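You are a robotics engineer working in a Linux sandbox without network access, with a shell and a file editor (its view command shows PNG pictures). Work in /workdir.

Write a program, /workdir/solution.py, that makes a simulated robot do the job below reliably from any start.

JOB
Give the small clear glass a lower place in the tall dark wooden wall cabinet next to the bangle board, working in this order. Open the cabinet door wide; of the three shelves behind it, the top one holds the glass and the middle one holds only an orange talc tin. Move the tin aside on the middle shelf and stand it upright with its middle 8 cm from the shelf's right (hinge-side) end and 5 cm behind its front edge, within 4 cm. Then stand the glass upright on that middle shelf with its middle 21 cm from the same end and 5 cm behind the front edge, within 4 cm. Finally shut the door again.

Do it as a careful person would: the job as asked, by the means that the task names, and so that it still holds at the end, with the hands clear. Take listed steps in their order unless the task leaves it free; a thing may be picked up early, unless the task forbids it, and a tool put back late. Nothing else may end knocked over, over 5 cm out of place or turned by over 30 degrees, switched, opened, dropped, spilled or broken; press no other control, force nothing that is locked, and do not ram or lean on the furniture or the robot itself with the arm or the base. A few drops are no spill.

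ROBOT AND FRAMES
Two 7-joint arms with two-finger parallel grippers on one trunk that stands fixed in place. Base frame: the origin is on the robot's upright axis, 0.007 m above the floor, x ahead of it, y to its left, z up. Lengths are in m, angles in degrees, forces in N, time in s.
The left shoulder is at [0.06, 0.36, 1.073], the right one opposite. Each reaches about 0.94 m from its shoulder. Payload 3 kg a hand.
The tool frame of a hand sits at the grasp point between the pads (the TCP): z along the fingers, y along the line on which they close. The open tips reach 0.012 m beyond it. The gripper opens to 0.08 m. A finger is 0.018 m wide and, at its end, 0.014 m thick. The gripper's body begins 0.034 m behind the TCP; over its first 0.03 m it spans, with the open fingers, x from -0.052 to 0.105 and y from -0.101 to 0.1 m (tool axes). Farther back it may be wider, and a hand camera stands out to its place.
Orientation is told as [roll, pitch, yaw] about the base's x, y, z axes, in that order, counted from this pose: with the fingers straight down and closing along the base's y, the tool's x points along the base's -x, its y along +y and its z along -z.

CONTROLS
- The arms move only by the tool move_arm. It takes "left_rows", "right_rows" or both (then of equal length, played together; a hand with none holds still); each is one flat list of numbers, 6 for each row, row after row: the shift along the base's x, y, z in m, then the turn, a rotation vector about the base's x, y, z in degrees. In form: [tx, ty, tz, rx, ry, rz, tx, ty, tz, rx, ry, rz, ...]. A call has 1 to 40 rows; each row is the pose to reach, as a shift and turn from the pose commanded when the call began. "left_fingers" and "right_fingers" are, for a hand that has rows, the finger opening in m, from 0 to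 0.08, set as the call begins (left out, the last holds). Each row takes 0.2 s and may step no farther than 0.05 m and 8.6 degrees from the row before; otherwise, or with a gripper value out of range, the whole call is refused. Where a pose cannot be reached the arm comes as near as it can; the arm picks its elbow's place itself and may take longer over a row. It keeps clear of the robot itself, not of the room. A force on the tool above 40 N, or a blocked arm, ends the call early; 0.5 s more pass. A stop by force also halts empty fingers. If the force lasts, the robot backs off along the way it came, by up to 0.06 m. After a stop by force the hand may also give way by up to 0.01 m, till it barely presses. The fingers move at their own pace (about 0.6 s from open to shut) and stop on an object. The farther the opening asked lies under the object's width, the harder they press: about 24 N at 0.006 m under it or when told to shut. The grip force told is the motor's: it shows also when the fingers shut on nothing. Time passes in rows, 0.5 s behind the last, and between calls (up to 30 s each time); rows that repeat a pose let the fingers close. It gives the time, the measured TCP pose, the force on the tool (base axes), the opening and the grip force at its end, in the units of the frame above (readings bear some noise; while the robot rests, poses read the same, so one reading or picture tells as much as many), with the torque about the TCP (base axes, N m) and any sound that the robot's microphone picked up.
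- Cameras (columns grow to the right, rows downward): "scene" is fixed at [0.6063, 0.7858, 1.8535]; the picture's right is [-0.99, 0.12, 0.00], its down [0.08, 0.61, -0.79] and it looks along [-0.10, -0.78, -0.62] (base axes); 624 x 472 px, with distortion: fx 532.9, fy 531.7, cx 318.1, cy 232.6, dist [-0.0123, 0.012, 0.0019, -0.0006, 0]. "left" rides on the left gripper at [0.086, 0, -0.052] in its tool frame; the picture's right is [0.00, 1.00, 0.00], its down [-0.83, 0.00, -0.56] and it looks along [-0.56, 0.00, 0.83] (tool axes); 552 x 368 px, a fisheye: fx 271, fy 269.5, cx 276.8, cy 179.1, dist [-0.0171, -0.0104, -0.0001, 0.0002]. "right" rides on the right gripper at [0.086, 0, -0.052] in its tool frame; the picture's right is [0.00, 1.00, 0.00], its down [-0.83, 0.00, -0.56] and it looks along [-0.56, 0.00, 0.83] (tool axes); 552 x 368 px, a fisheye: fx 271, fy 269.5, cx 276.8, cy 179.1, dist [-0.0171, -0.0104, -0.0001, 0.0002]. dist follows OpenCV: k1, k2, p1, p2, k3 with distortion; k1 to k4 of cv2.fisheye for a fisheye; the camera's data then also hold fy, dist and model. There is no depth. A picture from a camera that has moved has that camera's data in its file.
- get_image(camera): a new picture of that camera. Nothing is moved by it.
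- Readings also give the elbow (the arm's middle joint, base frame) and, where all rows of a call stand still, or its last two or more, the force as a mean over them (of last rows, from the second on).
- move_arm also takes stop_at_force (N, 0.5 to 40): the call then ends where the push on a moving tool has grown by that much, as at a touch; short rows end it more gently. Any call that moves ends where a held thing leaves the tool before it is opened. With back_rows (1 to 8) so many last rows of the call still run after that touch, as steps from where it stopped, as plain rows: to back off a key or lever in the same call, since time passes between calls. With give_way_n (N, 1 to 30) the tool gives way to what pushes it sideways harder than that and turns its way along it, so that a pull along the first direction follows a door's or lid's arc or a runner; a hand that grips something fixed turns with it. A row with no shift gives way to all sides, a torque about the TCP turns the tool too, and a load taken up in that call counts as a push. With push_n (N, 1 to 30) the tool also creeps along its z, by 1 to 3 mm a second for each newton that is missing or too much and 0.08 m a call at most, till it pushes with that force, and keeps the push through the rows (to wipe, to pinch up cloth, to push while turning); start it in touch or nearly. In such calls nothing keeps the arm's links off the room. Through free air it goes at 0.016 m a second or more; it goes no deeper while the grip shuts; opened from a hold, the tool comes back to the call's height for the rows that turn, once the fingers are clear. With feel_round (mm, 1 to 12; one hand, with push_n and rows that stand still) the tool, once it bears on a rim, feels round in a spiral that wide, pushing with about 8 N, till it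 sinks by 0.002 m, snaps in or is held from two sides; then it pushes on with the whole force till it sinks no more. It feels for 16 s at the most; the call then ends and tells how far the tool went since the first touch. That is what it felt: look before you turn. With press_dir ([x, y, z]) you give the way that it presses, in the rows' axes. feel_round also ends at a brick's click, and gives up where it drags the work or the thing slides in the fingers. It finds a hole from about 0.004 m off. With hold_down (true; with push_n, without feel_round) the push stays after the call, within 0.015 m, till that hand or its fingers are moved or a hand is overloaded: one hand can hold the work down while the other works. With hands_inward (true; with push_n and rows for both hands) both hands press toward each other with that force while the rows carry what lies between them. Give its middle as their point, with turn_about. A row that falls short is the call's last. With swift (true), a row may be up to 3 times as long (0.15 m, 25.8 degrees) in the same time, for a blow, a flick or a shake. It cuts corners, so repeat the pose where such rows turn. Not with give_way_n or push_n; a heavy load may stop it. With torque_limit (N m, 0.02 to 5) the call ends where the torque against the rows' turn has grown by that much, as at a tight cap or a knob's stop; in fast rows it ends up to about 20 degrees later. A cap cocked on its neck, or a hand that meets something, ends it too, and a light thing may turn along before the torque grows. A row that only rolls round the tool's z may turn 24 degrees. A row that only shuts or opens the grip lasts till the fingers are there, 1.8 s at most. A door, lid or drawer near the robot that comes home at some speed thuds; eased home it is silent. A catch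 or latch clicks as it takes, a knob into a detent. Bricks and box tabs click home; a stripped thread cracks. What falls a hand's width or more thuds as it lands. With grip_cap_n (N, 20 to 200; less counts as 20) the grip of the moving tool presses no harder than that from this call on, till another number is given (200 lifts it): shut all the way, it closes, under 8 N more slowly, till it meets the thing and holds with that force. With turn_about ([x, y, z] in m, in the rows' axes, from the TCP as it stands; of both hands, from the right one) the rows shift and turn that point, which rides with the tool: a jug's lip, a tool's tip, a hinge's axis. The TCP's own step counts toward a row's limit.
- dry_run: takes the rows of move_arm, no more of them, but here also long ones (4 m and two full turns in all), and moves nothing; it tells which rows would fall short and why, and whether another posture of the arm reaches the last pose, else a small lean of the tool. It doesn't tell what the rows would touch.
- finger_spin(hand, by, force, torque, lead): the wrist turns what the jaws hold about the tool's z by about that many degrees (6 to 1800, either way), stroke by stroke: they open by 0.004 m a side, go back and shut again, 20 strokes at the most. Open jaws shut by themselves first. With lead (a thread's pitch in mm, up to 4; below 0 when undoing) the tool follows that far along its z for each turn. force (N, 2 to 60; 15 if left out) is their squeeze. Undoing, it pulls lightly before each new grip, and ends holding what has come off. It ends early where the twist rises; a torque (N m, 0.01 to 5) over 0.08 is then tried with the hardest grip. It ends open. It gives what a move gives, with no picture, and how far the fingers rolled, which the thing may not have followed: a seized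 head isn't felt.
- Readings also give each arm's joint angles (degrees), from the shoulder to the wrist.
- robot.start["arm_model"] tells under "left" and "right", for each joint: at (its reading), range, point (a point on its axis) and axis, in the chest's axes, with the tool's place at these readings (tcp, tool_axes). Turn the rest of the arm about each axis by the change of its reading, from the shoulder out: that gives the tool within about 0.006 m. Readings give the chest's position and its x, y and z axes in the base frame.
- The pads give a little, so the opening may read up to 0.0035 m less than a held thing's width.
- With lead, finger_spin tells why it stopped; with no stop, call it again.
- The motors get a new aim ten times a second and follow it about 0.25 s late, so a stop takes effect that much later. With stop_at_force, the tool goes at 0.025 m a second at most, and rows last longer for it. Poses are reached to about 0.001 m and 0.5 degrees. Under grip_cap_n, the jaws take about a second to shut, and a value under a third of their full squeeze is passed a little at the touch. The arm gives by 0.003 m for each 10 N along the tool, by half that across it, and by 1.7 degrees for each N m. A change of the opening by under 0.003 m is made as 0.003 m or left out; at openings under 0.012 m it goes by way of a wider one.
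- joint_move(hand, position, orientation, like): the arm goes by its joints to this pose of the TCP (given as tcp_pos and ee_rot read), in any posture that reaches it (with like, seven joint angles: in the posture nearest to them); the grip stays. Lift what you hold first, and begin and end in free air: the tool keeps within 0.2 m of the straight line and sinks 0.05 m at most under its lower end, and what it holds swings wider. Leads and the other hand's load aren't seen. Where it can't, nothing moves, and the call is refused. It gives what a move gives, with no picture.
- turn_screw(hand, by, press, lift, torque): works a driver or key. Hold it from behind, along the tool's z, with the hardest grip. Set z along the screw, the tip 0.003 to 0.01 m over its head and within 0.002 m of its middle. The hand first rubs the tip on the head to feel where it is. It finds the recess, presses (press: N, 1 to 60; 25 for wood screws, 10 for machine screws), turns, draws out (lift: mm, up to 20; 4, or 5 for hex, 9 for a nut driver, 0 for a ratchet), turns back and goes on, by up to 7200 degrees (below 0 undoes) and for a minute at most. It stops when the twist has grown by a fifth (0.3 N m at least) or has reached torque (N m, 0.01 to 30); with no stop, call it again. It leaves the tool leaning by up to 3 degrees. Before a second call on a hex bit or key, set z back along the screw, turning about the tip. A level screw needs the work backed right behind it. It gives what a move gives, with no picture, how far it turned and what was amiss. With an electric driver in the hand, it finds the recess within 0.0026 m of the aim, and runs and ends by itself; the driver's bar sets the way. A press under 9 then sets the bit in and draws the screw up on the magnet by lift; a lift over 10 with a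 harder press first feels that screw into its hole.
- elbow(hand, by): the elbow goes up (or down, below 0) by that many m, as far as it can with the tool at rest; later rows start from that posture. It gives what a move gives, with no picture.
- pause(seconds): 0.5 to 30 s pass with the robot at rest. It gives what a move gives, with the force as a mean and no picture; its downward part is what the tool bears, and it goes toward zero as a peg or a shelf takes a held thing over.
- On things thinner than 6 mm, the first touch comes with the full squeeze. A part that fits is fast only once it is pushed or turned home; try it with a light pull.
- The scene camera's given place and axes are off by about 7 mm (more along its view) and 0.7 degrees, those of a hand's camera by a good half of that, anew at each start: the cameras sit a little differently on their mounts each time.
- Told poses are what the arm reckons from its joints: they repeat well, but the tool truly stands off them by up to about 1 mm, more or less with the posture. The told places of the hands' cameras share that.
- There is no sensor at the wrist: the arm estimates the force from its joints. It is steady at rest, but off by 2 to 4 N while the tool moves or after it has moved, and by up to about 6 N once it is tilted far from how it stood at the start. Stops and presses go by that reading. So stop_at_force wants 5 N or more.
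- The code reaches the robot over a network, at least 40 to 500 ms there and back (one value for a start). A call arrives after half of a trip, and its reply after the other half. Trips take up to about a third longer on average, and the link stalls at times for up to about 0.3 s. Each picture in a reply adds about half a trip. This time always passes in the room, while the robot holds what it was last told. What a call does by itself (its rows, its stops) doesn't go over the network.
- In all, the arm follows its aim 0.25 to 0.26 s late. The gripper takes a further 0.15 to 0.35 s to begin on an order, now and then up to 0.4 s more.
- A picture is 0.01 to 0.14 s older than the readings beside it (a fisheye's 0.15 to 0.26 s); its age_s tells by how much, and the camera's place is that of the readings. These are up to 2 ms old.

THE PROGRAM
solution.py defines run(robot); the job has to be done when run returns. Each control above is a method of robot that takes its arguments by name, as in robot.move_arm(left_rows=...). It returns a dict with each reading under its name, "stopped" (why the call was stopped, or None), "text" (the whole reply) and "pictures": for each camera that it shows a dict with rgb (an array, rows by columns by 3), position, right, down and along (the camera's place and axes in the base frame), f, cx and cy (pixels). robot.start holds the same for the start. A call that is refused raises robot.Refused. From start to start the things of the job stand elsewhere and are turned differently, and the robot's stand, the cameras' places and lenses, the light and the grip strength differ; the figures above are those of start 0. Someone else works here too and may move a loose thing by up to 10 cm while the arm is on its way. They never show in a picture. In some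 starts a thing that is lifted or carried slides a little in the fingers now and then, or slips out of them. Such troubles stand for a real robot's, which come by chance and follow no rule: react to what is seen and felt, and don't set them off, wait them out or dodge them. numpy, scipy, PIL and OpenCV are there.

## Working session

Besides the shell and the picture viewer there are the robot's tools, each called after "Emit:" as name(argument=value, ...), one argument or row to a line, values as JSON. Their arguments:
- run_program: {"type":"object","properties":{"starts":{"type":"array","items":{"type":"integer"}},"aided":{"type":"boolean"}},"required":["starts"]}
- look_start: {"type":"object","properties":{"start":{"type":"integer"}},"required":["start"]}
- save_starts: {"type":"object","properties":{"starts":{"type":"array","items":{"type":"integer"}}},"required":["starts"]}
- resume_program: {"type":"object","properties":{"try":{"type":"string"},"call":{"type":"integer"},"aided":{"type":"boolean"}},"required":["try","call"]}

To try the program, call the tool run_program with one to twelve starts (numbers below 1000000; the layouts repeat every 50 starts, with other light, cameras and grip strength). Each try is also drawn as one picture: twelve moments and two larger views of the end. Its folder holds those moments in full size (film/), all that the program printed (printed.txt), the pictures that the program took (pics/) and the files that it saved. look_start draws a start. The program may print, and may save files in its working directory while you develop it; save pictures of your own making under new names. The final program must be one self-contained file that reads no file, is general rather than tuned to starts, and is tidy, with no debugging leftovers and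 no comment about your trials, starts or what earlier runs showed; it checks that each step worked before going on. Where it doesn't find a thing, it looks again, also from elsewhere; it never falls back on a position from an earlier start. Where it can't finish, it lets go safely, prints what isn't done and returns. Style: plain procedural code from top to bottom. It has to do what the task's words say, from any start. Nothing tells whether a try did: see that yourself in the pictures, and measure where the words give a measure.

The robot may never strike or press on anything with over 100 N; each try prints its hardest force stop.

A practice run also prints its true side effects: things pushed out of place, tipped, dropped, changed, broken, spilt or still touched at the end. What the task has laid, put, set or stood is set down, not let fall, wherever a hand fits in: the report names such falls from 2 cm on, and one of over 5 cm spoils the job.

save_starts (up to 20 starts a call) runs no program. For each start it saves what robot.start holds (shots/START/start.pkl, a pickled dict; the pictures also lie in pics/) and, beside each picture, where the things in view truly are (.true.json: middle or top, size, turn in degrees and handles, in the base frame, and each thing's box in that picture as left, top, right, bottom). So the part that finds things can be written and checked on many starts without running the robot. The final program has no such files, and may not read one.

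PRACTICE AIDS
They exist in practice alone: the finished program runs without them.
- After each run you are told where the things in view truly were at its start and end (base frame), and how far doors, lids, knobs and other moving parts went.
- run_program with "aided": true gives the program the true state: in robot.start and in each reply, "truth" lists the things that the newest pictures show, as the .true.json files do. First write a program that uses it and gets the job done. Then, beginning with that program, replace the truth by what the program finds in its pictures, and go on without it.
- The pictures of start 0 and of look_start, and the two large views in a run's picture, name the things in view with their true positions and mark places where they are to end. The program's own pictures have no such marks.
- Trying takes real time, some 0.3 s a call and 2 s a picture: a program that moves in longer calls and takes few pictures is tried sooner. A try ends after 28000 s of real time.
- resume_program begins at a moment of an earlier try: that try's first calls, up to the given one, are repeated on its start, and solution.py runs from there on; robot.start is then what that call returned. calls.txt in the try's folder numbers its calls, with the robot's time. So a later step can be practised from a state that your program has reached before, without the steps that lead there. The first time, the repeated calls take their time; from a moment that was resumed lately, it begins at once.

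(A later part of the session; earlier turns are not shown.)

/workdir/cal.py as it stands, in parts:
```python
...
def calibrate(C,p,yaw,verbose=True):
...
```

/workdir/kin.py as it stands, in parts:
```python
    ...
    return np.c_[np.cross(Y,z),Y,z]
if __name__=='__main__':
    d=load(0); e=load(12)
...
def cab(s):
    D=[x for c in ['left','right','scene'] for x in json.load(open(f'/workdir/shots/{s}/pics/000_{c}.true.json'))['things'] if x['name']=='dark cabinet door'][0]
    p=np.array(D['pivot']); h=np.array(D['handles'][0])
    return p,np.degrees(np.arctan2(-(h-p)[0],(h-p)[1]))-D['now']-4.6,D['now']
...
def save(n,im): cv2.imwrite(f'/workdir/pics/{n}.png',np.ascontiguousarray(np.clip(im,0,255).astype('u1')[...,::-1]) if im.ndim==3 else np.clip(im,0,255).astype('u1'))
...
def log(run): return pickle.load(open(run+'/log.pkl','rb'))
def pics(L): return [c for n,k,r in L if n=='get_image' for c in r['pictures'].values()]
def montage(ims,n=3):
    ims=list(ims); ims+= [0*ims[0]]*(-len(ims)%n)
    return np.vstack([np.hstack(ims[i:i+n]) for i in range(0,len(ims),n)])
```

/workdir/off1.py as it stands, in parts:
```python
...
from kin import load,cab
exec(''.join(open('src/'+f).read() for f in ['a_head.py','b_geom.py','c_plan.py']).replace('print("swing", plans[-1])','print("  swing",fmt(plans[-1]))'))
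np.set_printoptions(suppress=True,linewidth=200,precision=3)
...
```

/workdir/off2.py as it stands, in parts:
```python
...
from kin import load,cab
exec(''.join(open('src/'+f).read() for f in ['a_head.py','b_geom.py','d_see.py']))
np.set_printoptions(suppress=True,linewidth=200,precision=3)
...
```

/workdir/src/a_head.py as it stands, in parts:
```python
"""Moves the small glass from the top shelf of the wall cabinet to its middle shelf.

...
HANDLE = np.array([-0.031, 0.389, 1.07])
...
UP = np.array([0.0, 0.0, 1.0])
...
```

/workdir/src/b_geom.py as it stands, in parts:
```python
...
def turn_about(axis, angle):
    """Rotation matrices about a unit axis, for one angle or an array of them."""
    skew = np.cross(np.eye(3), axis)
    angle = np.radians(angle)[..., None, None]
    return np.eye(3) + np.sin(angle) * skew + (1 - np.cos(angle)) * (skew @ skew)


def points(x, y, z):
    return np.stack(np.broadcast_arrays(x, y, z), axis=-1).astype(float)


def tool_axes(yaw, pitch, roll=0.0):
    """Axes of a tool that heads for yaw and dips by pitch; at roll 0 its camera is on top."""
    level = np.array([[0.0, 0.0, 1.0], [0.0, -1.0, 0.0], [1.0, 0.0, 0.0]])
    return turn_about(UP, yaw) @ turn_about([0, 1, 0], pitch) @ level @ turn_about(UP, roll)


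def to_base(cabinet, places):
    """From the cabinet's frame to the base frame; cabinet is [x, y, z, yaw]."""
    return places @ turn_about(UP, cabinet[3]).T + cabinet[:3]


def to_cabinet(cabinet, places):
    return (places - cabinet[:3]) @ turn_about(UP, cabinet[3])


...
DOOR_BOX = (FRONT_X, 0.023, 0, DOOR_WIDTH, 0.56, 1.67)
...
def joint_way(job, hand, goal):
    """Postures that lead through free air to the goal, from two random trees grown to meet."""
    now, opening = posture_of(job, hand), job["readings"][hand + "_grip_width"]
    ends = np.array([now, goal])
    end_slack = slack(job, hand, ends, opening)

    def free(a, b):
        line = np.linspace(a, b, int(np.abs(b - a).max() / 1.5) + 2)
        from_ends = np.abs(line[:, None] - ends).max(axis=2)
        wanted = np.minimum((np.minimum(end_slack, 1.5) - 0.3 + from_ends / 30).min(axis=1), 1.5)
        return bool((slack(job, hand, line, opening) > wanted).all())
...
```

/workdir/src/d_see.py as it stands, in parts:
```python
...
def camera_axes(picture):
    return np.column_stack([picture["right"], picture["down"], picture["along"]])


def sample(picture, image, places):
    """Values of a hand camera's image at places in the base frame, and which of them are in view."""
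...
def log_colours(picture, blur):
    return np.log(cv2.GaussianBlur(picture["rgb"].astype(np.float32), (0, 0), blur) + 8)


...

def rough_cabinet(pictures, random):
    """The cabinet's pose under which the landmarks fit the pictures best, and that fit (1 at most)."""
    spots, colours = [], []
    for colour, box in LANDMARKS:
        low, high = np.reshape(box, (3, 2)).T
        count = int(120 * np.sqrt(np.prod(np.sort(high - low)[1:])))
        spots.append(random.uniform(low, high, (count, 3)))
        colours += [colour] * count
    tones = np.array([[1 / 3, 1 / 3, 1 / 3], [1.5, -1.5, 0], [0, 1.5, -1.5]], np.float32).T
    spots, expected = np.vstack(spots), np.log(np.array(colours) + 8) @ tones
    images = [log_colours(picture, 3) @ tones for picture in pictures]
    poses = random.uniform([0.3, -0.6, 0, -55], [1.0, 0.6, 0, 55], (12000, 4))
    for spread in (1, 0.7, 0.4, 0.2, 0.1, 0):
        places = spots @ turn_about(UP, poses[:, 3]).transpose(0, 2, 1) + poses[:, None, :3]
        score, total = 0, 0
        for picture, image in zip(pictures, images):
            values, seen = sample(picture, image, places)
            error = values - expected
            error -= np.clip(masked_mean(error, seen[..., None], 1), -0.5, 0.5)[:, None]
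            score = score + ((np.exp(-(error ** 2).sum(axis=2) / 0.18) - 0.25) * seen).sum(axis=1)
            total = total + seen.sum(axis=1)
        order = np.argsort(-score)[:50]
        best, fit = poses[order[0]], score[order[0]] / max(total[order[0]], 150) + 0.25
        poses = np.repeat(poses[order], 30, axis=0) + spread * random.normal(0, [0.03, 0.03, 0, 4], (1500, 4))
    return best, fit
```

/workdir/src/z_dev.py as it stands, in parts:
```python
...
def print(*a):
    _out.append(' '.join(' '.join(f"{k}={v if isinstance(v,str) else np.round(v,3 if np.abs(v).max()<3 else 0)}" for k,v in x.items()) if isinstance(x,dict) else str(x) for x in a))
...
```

```bash
cd /workdir && cat > src/d2_see.py <<'E'
def remounted(picture, mount):
    """The picture with its camera shifted and turned by the error of its mount."""
    axes = camera_axes(picture)
    right, down, along = (axes @ Rotation.from_rotvec(mount[3:], degrees=True).as_matrix()).T
    return dict(picture, position=picture["position"] + axes @ mount[:3], right=right, down=down, along=along)


def strip_sights(picture, cabinet, strip, reach):
    """Rays, in the camera's axes, to the middle of a pale strip, sought within reach of its place."""
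    start, end, across = np.array(strip)
    offsets = np.arange(-reach - STRIP_WIDTH, reach + STRIP_WIDTH, 0.0005)
    middles = np.linspace(start, end, 12 * 8).reshape(12, 8, 1, 3)
    paleness = picture["rgb"].astype(np.float32) @ np.float32([0.6, 0.6, -0.8])
    values, seen = sample(picture, paleness, to_base(cabinet, middles + offsets[:, None] * across))
    profiles = cv2.GaussianBlur(values.mean(axis=1), (25, 1), 4)
    slopes, half = np.gradient(profiles, axis=1), round(STRIP_WIDTH / 0.001)
    rise, fall = slopes[:, :-2 * half], -slopes[:, 2 * half:]
    strength = np.sqrt(np.maximum(rise, 0) * np.maximum(fall, 0))
    found = seen.all(axis=(1, 2)) & (strength.max(axis=1) > STRENGTH)
    places = middles.mean(axis=(1, 2)) + offsets[half + strength.argmax(axis=1), None] * across
    rays = (to_base(cabinet, places[found]) - picture["position"]) @ camera_axes(picture)
    return rays / np.linalg.norm(rays, axis=1, keepdims=True)


def fit_cabinet(job):
    """Fits the cabinet's pose and the left camera's mount to the pale strips in all views so far.

    Gives, for each strip, in how many views it lies where the fit has it.
    """
    def misses(guess):
        for picture, name, rays in sights:
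            picture = remounted(picture, guess[4:])
            normal = np.cross(*(to_base(guess[:4], np.array(STRIPS[name][:2])) - picture["position"]))
            yield picture["f"] * rays @ camera_axes(picture).T @ normal / np.linalg.norm(normal)

    def errors(guess):
        return np.concatenate([*misses(guess), PRIOR * (guess - expected) / spreads])

    expected = np.r_[job["cabinet"] * [1, 1, 0, 1], np.zeros(6)]
    spreads = np.array([0.05, 0.05, 0.01, 4, 0.003, 0.003, 0.004, 0.3, 0.3, 0.3])
    for reach in (0.05, 0.02, 0.008):
        sights = [(picture, name, strip_sights(remounted(picture, job["mount"]), job["cabinet"], STRIPS[name], reach))
                  for picture, names in job["views"] for name in names]
        guess = least_squares(errors, np.r_[job["cabinet"], job["mount"]], x_scale=spreads, loss="soft_l1").x
        job["cabinet"], job["mount"] = guess[:4], guess[4:]
    matched = [name for (_, name, _), miss in zip(sights, misses(guess)) if (np.abs(miss) < 1.5).sum() >= 3]
    job["dbg"] = [(name, miss.round(1)) for (_, name, _), miss in zip(sights, misses(guess))]; job["sights"] = sights
    return {name: matched.count(name) for name in STRIPS}


def door_angle(job, pictures, angles):
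    """The angle at which the door's wood grain agrees best between the pictures, and how well."""
    grains = []
    for picture in pictures:
        picture = remounted(picture, job["mount"])
        turns = turn_about(UP, angles)
        eye = to_cabinet(job["cabinet"], picture["position"]) @ turns
        face = points(np.where(eye[:, 0] < 0, *DOOR_BOX[:2])[:, None, None], np.arange(0.1, 0.42, 0.001),
                      np.arange(1.16, 1.6, 0.004)[:, None])
        places = to_base(job["cabinet"], np.einsum("nab,nijb->nija", turns, face))
        values, seen = sample(picture, log_colours(picture, 0.5).mean(axis=2), places.reshape(-1, *places.shape[2:]))
        grain = cv2.GaussianBlur(values, (9, 5), 1.5) - cv2.GaussianBlur(values, (31, 5), 6, sigmaY=1.5)
        grains.append((np.clip(grain, -0.05, 0.05) * seen).reshape(len(angles), -1))
    agreement = np.mean([(a * b).sum(axis=1) / np.sqrt((a * a).sum(axis=1) * (b * b).sum(axis=1) + 1e-3)
                         for a, b in itertools.combinations(grains, 2)], axis=0)
    job["dbg"] = agreement
    return angles[agreement.argmax()], agreement.max()


E
cat > off4.py <<'E'
import sys,time,glob
import kin
exec(''.join(open('src/'+f).read() for f in ['a_head.py','b_geom.py','d_see.py','d2_see.py']))
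np.set_printoptions(suppress=True,linewidth=200,precision=2)
STRIP_WIDTH=.018; STRENGTH=.5; PRIOR=1.5
STRIPS={"hinge side":((.004,-.009,1.0),(.004,-.009,1.6),(0,1,0)),"far side":((.004,.449,1.0),(.004,.449,1.6),(0,1,0)),
 "top shelf":((.031,.03,1.311),(.031,.41,1.311),(0,0,1)),"middle shelf":((.031,.03,.941),(.031,.41,.941),(0,0,1))}
def getpics(run):
    L=kin.log(run); rd=dict(L[0][2]); out=[]
    for n,k,r in L:
        if n=='get_image': out.append(dict(r['pictures'][k['camera']],opening=rd[k['camera']+'_grip_width'],truth=r.get('truth'),hand=k['camera']))
        else: rd.update(r)
    return out
def true(run):
    p,yaw,now=kin.cab(int(run.split('start')[1])%50); return np.r_[p,yaw],now
if __name__=='__main__':
  for run in ['runs/009_start0']+sorted(glob.glob('runs/010_*')):
    C=getpics(run); T,now=true(run); o=run.startswith('runs/009')
    job=dict(cabinet=T+[-.02,-.02,-T[2],1.5],mount=np.zeros(6),views=[(c,['hinge side','far side']) for c in C[2:5]])
    t=time.time(); print(run,fit_cabinet(job),(job['cabinet']-T)*[1e3,1e3,1e3,1],job['mount']*np.repeat([1e3,1],3))
    if len(sys.argv)>1: print(*job['dbg'],sep='\n')
    A=np.arange(-1,40,.25); a,f=door_angle(job,C[2:5],A); print('  door',a,now,f,job['dbg'][np.abs(A-a)>3].max(),'handle',1e3*(to_base(job['cabinet'],turn_about(UP,a)@HANDLE)-to_base(T,turn_about(UP,now)@HANDLE)),round(time.time()-t,1))
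    if len(C)<10: continue
    job['views']+=[(c,['far side','top shelf','middle shelf']) for c in C[7+o:11+o]]
    print('  open',fit_cabinet(job),(job['cabinet']-T)*[1e3,1e3,1e3,1],job['mount']*np.repeat([1e3,1],3))
    if len(sys.argv)>1: print(*job['dbg'],sep='\n')
    A=np.arange(70,105,.25); a,f=door_angle(job,C[7+o:11+o],A); print('  door',a,f,job['dbg'][np.abs(A-a)>3].max())
E
python3 off4.py; python3 off4.py v | head -28
```

```text
runs/009_start0 {'hinge side': 2, 'far side': 3, 'top shelf': 0, 'middle shelf': 0} [-10.81   6.31   7.     2.  ] [ 0.21 -6.55 21.3   0.42 -0.   -0.05]
  door 8.75 9.4 0.172386 0.10024574 handle [-19.79   4.47   7.  ] 3.2
  open {'hinge side': 2, 'far side': 4, 'top shelf': 3, 'middle shelf': 2} [-2.64  0.13 -3.32 -0.28] [-1.33 -0.4   8.1   0.12  0.11 -0.  ]
  door 95.5 0.033446904 0.024428906
runs/010_start1 {'hinge side': 2, 'far side': 2, 'top shelf': 0, 'middle shelf': 0} [-4.62  0.45 -8.    1.87] [ 0.44 -1.52 26.89  0.08  0.04  0.07]
  door 14.5 20.5 0.086426646 0.08481441 handle [20.24 13.6  -8.  ] 2.5
  open {'hinge side': 2, 'far side': 4, 'top shelf': 3, 'middle shelf': 2} [-0.65  1.1  -3.99 -0.11] [ 4.82  2.99  7.71 -0.22  0.52  0.15]
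  door 95.5 0.029188737 0.023177132
runs/010_start2 {'hinge side': 2, 'far side': 2, 'top shelf': 0, 'middle shelf': 0} [ 1.96 -1.28  2.   -0.64] [ 0.79  0.87  2.04 -0.09  0.07 -0.26]
  door 9.5 9.3 0.43622306 0.055181462 handle [ 4.9  -0.62  2.  ] 2.4
runs/010_start3 {'hinge side': 2, 'far side': 2, 'top shelf': 0, 'middle shelf': 0} [-10.     4.59 -10.     1.18] [ 0.13 -3.22  3.99  0.22 -0.02  0.14]
  door 13.5 16.9 0.1215015 0.06866955 handle [  3.55  11.3  -10.  ] 2.5
  open {'hinge side': 2, 'far side': 5, 'top shelf': 3, 'middle shelf': 2} [-1.25 -0.33 -3.5  -0.01] [-3.    0.32 -0.41 -0.02 -0.05  0.19]
  door 95.0 0.023065748 0.020381639
runs/010_start4 {'hinge side': 2, 'far side': 2, 'top shelf': 0, 'middle shelf': 0} [-4.48  0.02  5.    0.58] [ 0.1  -2.79  6.92  0.14 -0.02 -0.14]
  door 14.5 17.4 0.2100923 0.04995187 handle [10.8   4.08  5.  ] 2.8
  open {'hinge side': 2, 'far side': 3, 'top shelf': 3, 'middle shelf': 2} [-1.9   0.49 -4.41 -0.04] [ 0.8  -1.03 -0.81  0.02  0.35 -0.07]
  door 88.5 0.048193857 0.015609711
runs/009_start0 {'hinge side': 2, 'far side': 3, 'top shelf': 0, 'middle shelf': 0} [-10.81   6.31   7.     2.  ] [ 0.21 -6.55 21.3   0.42 -0.   -0.05]
('hinge side', array([ 0.2, -0.2,  0.3,  0.3,  0.3,  0.3,  0.1]))
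('far side', array([-0.2, -0.3, -0.5]))
('hinge side', array([], dtype=float64))
('far side', array([-0. , -0.1, -0.1, -0.2,  0. , -0. , -0.1,  0.2,  0.1,  0.3]))
('hinge side', array([-0.1,  0.1,  0.5, -0.1, -0.1, -0.2, -0.2, -0.2, -0.1, -0.1,  0.3, -0.1]))
('far side', array([-0.1, -0.2, -0.2, -0. , -0. , -0. , -0.1, -0.1, -0.1,  0.1]))
  door 8.75 9.4 0.172386 0.10024574 handle [-19.79   4.47   7.  ] 2.6
  open {'hinge side': 2, 'far side': 4, 'top shelf': 3, 'middle shelf': 2} [-2.64  0.13 -3.32 -0.28] [-1.33 -0.4   8.1   0.12  0.11 -0.  ]
('hinge side', array([0.4, 0. , 0.2, 0.7, 0.7, 0.8, 0.8]))
('far side', array([0., 1.]))
('hinge side', array([], dtype=float64))
('far side', array([-0.6, -0.4, -0.4, -0.6, -0.4, -0.4, -0.4, -0.4, -0.4, -0.4, -0.1]))
('hinge side', array([-0.4, -0.2, -0. , -0.4, -0.4, -0.5, -0.3, -0.4, -0.3, -0.1,  0. , -0.1]))
('far side', array([-0.3, -0.1, -0.1, -0.1,  0.1,  0.1,  0.1,  0.1,  0.1,  0.3]))
('far side', array([-0., -0.]))
('top shelf', array([0.5, 0.5, 0.4, 0.1, 0.4, 0.3, 0.3, 0.2, 0.2, 0.1]))
('middle shelf', array([0.3, 0.2, 0. , 0. , 0.1, 0.2]))
('far side', array([0.6, 0.6, 0.6]))
('top shelf', array([0.5, 0.5, 0.4, 0.3, 0.3, 0.1]))
('middle shelf', array([], dtype=float64))
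('far side', array([], dtype=float64))
('top shelf', array([-0.3, -0.3, -0.4, -0.7, -0.5, -0.6, -0.7, -1. , -0.8]))
('middle shelf', array([0.1]))
('far side', array([0.2, 0.2, 0.2]))
('top shelf', array([], dtype=float64))
('middle shelf', array([ 0.2,  0.1, -0.9, -0.2, -0.2, -0.3, -0.5, -0.5, -0.5]))
  door 95.5 0.033446904 0.024428906
```

```bash
cd /workdir && cat > /tmp/a.py <<'E'
import sys,os; sys.path.insert(0,'/workdir'); os.chdir('/workdir')
from off4 import *
import cal
for run in ['runs/009_start0']+sorted(glob.glob('runs/010_*')):
    C=getpics(run); T,now=true(run); o=run.startswith('runs/009')
    cal.calibrate(C[2:5],T[:3],T[3])
    S=[C[0]]+C[2:5+o]+(C[-2:] if run.endswith('3') else [])
    m=cal.calibrate(S,T[:3],T[3]); m=np.r_[m[:3],np.degrees(m[3:])]
    for name,st in STRIPS.items():
        A=[];b=[]
        for c in (S if 'side' in name else [c for c in C[7+o:24+o] if c['hand']=='left']):
            c=remounted(c,m); r=strip_sights(c,T,st,.008)
            if len(r)<3: continue
            e=to_cabinet(T,c['position']); d=r@camera_axes(c).T@turn_about(UP,T[3]); k=1 if 'side' in name else 2
            sl=d[:,k]/d[:,0]; off=e[k]+sl*(st[0][0]-e[0])-st[0][k]; A.append(np.median(sl)); b.append(1e3*np.median(off))
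        if len(A)>1: i=np.argsort(A); print('  ',name,np.polyfit(A,b,1)*[-1,1],np.array(A)[i],np.array(b)[i])
E
python3 /tmp/a.py
```

```text
111 med 1.43 0.32 [-0.69 -1.57  2.72] [ 0.05 -0.06 -0.19]
679 med 2.11 0.74 [-1.6  -2.02  7.05] [-0.05  0.04 -0.13]
   hinge side [ 0.35 -2.81] [-1.73 -0.69 -0.22] [-2.56 -1.48 -3.48]
   far side [-2.98  0.73] [-0.63  0.07  0.31  0.34] [-1.02  0.52  1.22  2.45]
   top shelf [-2.96 -0.91] [-1.45 -1.32 -1.22 -1.21 -0.51] [-4.98 -6.03 -4.   -3.95 -2.53]
   middle shelf [-2.12 -2.06] [-5.05 -5.01 -2.96 -1.78 -1.72 -1.57] [-12.13 -13.06  -9.03  -5.49  -6.03  -4.97]
90 med 9.56 0.45 [ 6.09  4.5  14.03] [-0.3   0.32 -0.02]
239 med 5.28 0.64 [5.27 2.92 4.28] [-0.28  0.38  0.02]
   hinge side [ 0.84 -2.59] [-1.77 -0.2 ] [-1.11 -2.42]
   far side [0.59 1.56] [-0.65  0.08] [1.94 1.52]
   top shelf [-4.09 -0.75] [-1.63 -1.2  -1.2  -1.16 -0.45] [-7.26 -6.02 -5.5  -5.53 -2.5 ]
   middle shelf [-8.33  6.55] [-2.   -1.64 -1.4 ] [-10.03  -7.45  -4.97]
129 med 3.25 0.59 [ 3.57 -5.57 13.74] [-0.42 -0.11 -0.05]
360 med 1.86 0.81 [ 2.26 -1.56 -3.01] [-0.01 -0.01 -0.38]
   hinge side [-2.49 -3.  ] [-1.79 -0.21] [-7.45 -3.53]
   far side [-5.66  3.74] [-0.67  0.06  0.29] [0.48 1.93 7.  ]
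103 med 5.45 0.49 [-2.29  6.78  9.02] [ 0.12 -0.11  0.07]
574 med 1.97 0.39 [-2.51  0.01 -3.06] [-0.05 -0.16  0.25]
   hinge side [-1.25 -2.27] [-1.71 -1.44 -0.74 -0.23] [-4.46 -4.29 -2.48 -2.98]
   far side [-2.83  0.61] [-0.63 -0.46 -0.14  0.05  0.53] [-0.96 -1.04  0.5   0.5   2.19]
   top shelf [-3.58 -1.32] [-1.47 -1.18 -1.18 -1.15 -0.51] [-6.24 -5.49 -6.05 -5.51 -3.  ]
   middle shelf [-2.01 -3.78] [-4.96 -4.93 -2.07 -1.64 -1.5 ] [-13.9  -13.35  -8.96  -7.49  -5.54]
99 med 4.4 0.42 [1.35 0.72 9.57] [-0.16  0.22 -0.28]
246 med 3.15 0.72 [-0.48  0.22 -2.82] [-0.01  0.37 -0.26]
   hinge side [ 0.39 -2.57] [-1.77 -0.21] [-1.88 -2.49]
   far side [ 1.98 -0.83] [-0.67  0.07] [ 0.5  -0.98]
   top shelf [-6.43 -1.52] [-1.53 -1.23 -1.22 -1.16 -0.5 ] [-11.98  -9.5   -8.45  -8.98  -4.96]
   middle shelf [-2.5  -6.86] [-3.37 -2.02 -1.74 -1.46] [-14.52 -13.73 -12.67  -7.96]
```

```bash
cd /workdir && cat > /tmp/a.py <<'E'
import sys,os; sys.path.insert(0,'/workdir'); os.chdir('/workdir')
from off4 import *
def cam(eye,t,roll):
    x,y,z=np.subtract(t,eye); A=tool_axes(np.degrees(np.arctan2(y,x)),-np.degrees(np.arctan2(z,np.hypot(x,y))),roll)
    return dict(position=np.array(eye,float),right=A[:,1],down=-A[:,0],along=A[:,2])
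def cov(views,fing=False):
    obs=[]
    for eye,t,roll,names in views:
        c=cam(eye,t,roll)
        for n in names:
            if n=='far side' and eye[1]<.44 and 'hinge side' in names: continue
            P=np.linspace(*np.array(STRIPS[n][:2]),12); r=(P-c['position'])@camera_axes(c); r/=np.linalg.norm(r,axis=1)[:,None]
            a=np.arccos(r[:,2]); d=a*r[:,1]/np.hypot(r[:,0],r[:,1]); ok=(a<.93)&(d>-.6)&(d<.2)
            if ok.sum()>2: obs.append((c,n,r[ok][[0,-1]]))
    def f(g):
        o=[]
        for c,n,r in obs:
            c=remounted(c,g[4:]); N=np.cross(*(to_base(g[:4],np.array(STRIPS[n][:2]))-c['position'])); o+=list(271*r@camera_axes(c).T@N/np.linalg.norm(N)/.5)
        if fing:
            c=remounted(dict(position=np.zeros(3),right=[1,0,0],down=[0,1,0],along=[0,0,1]),g[4:])
            for s in (-1,1): r=(np.array([s*.046,.035,.088])-c['position'])@camera_axes(c); o+=list(240*r[:2]/r[2]/1.)
        return np.r_[o,g/[.05,.05,.01,4,.003,.003,.005,.25,.25,.25]]
    J=np.array([(f(1e-6*e)-f(0*e))/1e-6 for e in np.eye(10)]).T; C=np.linalg.inv(J.T@J)
    print(len(obs),np.sqrt(np.diag(C))*[1e3,1e3,1e3,1,1e3,1e3,1e3,1,1,1])
S=['hinge side','far side']; O=['far side','top shelf','middle shelf']; t=(0,.25,1.3)
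A,B,C=(-.42,.05,1.45),(-.42,.47,1.45),(-.35,.7,1.45)
sh=[((-.16,.15,1.53),(.08,.2,1.33),0,O),((-.16,.33,1.53),(.08,.2,1.33),0,O),((-.16,.17,1.25),(.08,.22,.98),0,O)]
for V in ([(A,t,180,S),(B,t,180,S),(C,t,180,S)],[(A,t,180,S),(B,t,180,S),(B,t,0,S),(A,t,0,S)],[(e,t,r,S) for e in (A,B,C) for r in (0,180)],[(A,t,180,S),(B,t,180,S),(B,t,0,S),(A,t,0,S),(B,(0,.6,1.3),0,S),(B,(0,-.05,1.3),0,S)]):
    cov(V); cov(V+sh); cov(V,True); cov(V+sh,True); print()
E
python3 /tmp/a.py; python3 -c "
from off4 import *
import kin
ims=[]
for run in ['runs/009_start0']+sorted(glob.glob('runs/010_*')):
    C=getpics(run)
    for i in (2,-8 if len(C)>9 else 3): ims.append(cv2.resize(C[i]['rgb'][245:345,70:480],None,fx=2,fy=2,interpolation=cv2.INTER_CUBIC))
kin.save('m1',kin.montage(ims,2))"
```

```text
5 [ 3.21  2.8  10.    0.34  2.92  2.95  1.59  0.18  0.23  0.12]
10 [1.52 1.05 2.84 0.16 1.45 1.89 0.89 0.14 0.16 0.11]
5 [ 2.35  1.26 10.    0.29  0.53  0.42  0.44  0.16  0.22  0.12]
10 [1.48 0.76 1.71 0.14 0.42 0.39 0.42 0.13 0.14 0.11]

6 [ 1.25  0.69 10.    3.79  1.35  1.84  1.74  0.16  0.14  0.1 ]
11 [0.95 0.33 1.82 0.15 1.19 1.63 0.72 0.13 0.13 0.09]
6 [ 1.18  0.46 10.    1.86  0.34  0.4   0.48  0.15  0.06  0.1 ]
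11 [0.82 0.31 1.04 0.13 0.33 0.38 0.4  0.12 0.05 0.09]

10 [ 0.73  0.35 10.    0.16  1.01  1.78  0.74  0.15  0.1   0.08]
15 [0.68 0.3  1.69 0.1  0.94 1.44 0.63 0.13 0.1  0.07]
10 [ 0.69  0.34 10.    0.14  0.32  0.39  0.41  0.14  0.05  0.08]
15 [0.62 0.27 0.95 0.09 0.31 0.37 0.38 0.12 0.05 0.07]

9 [ 1.07  0.5  10.    2.06  1.29  1.77  0.83  0.14  0.13  0.09]
14 [0.74 0.28 1.76 0.13 1.1  1.53 0.57 0.12 0.12 0.08]
9 [ 1.04  0.45 10.    1.61  0.33  0.39  0.41  0.14  0.05  0.08]
14 [0.67 0.27 0.96 0.11 0.32 0.37 0.36 0.11 0.05 0.08]
```

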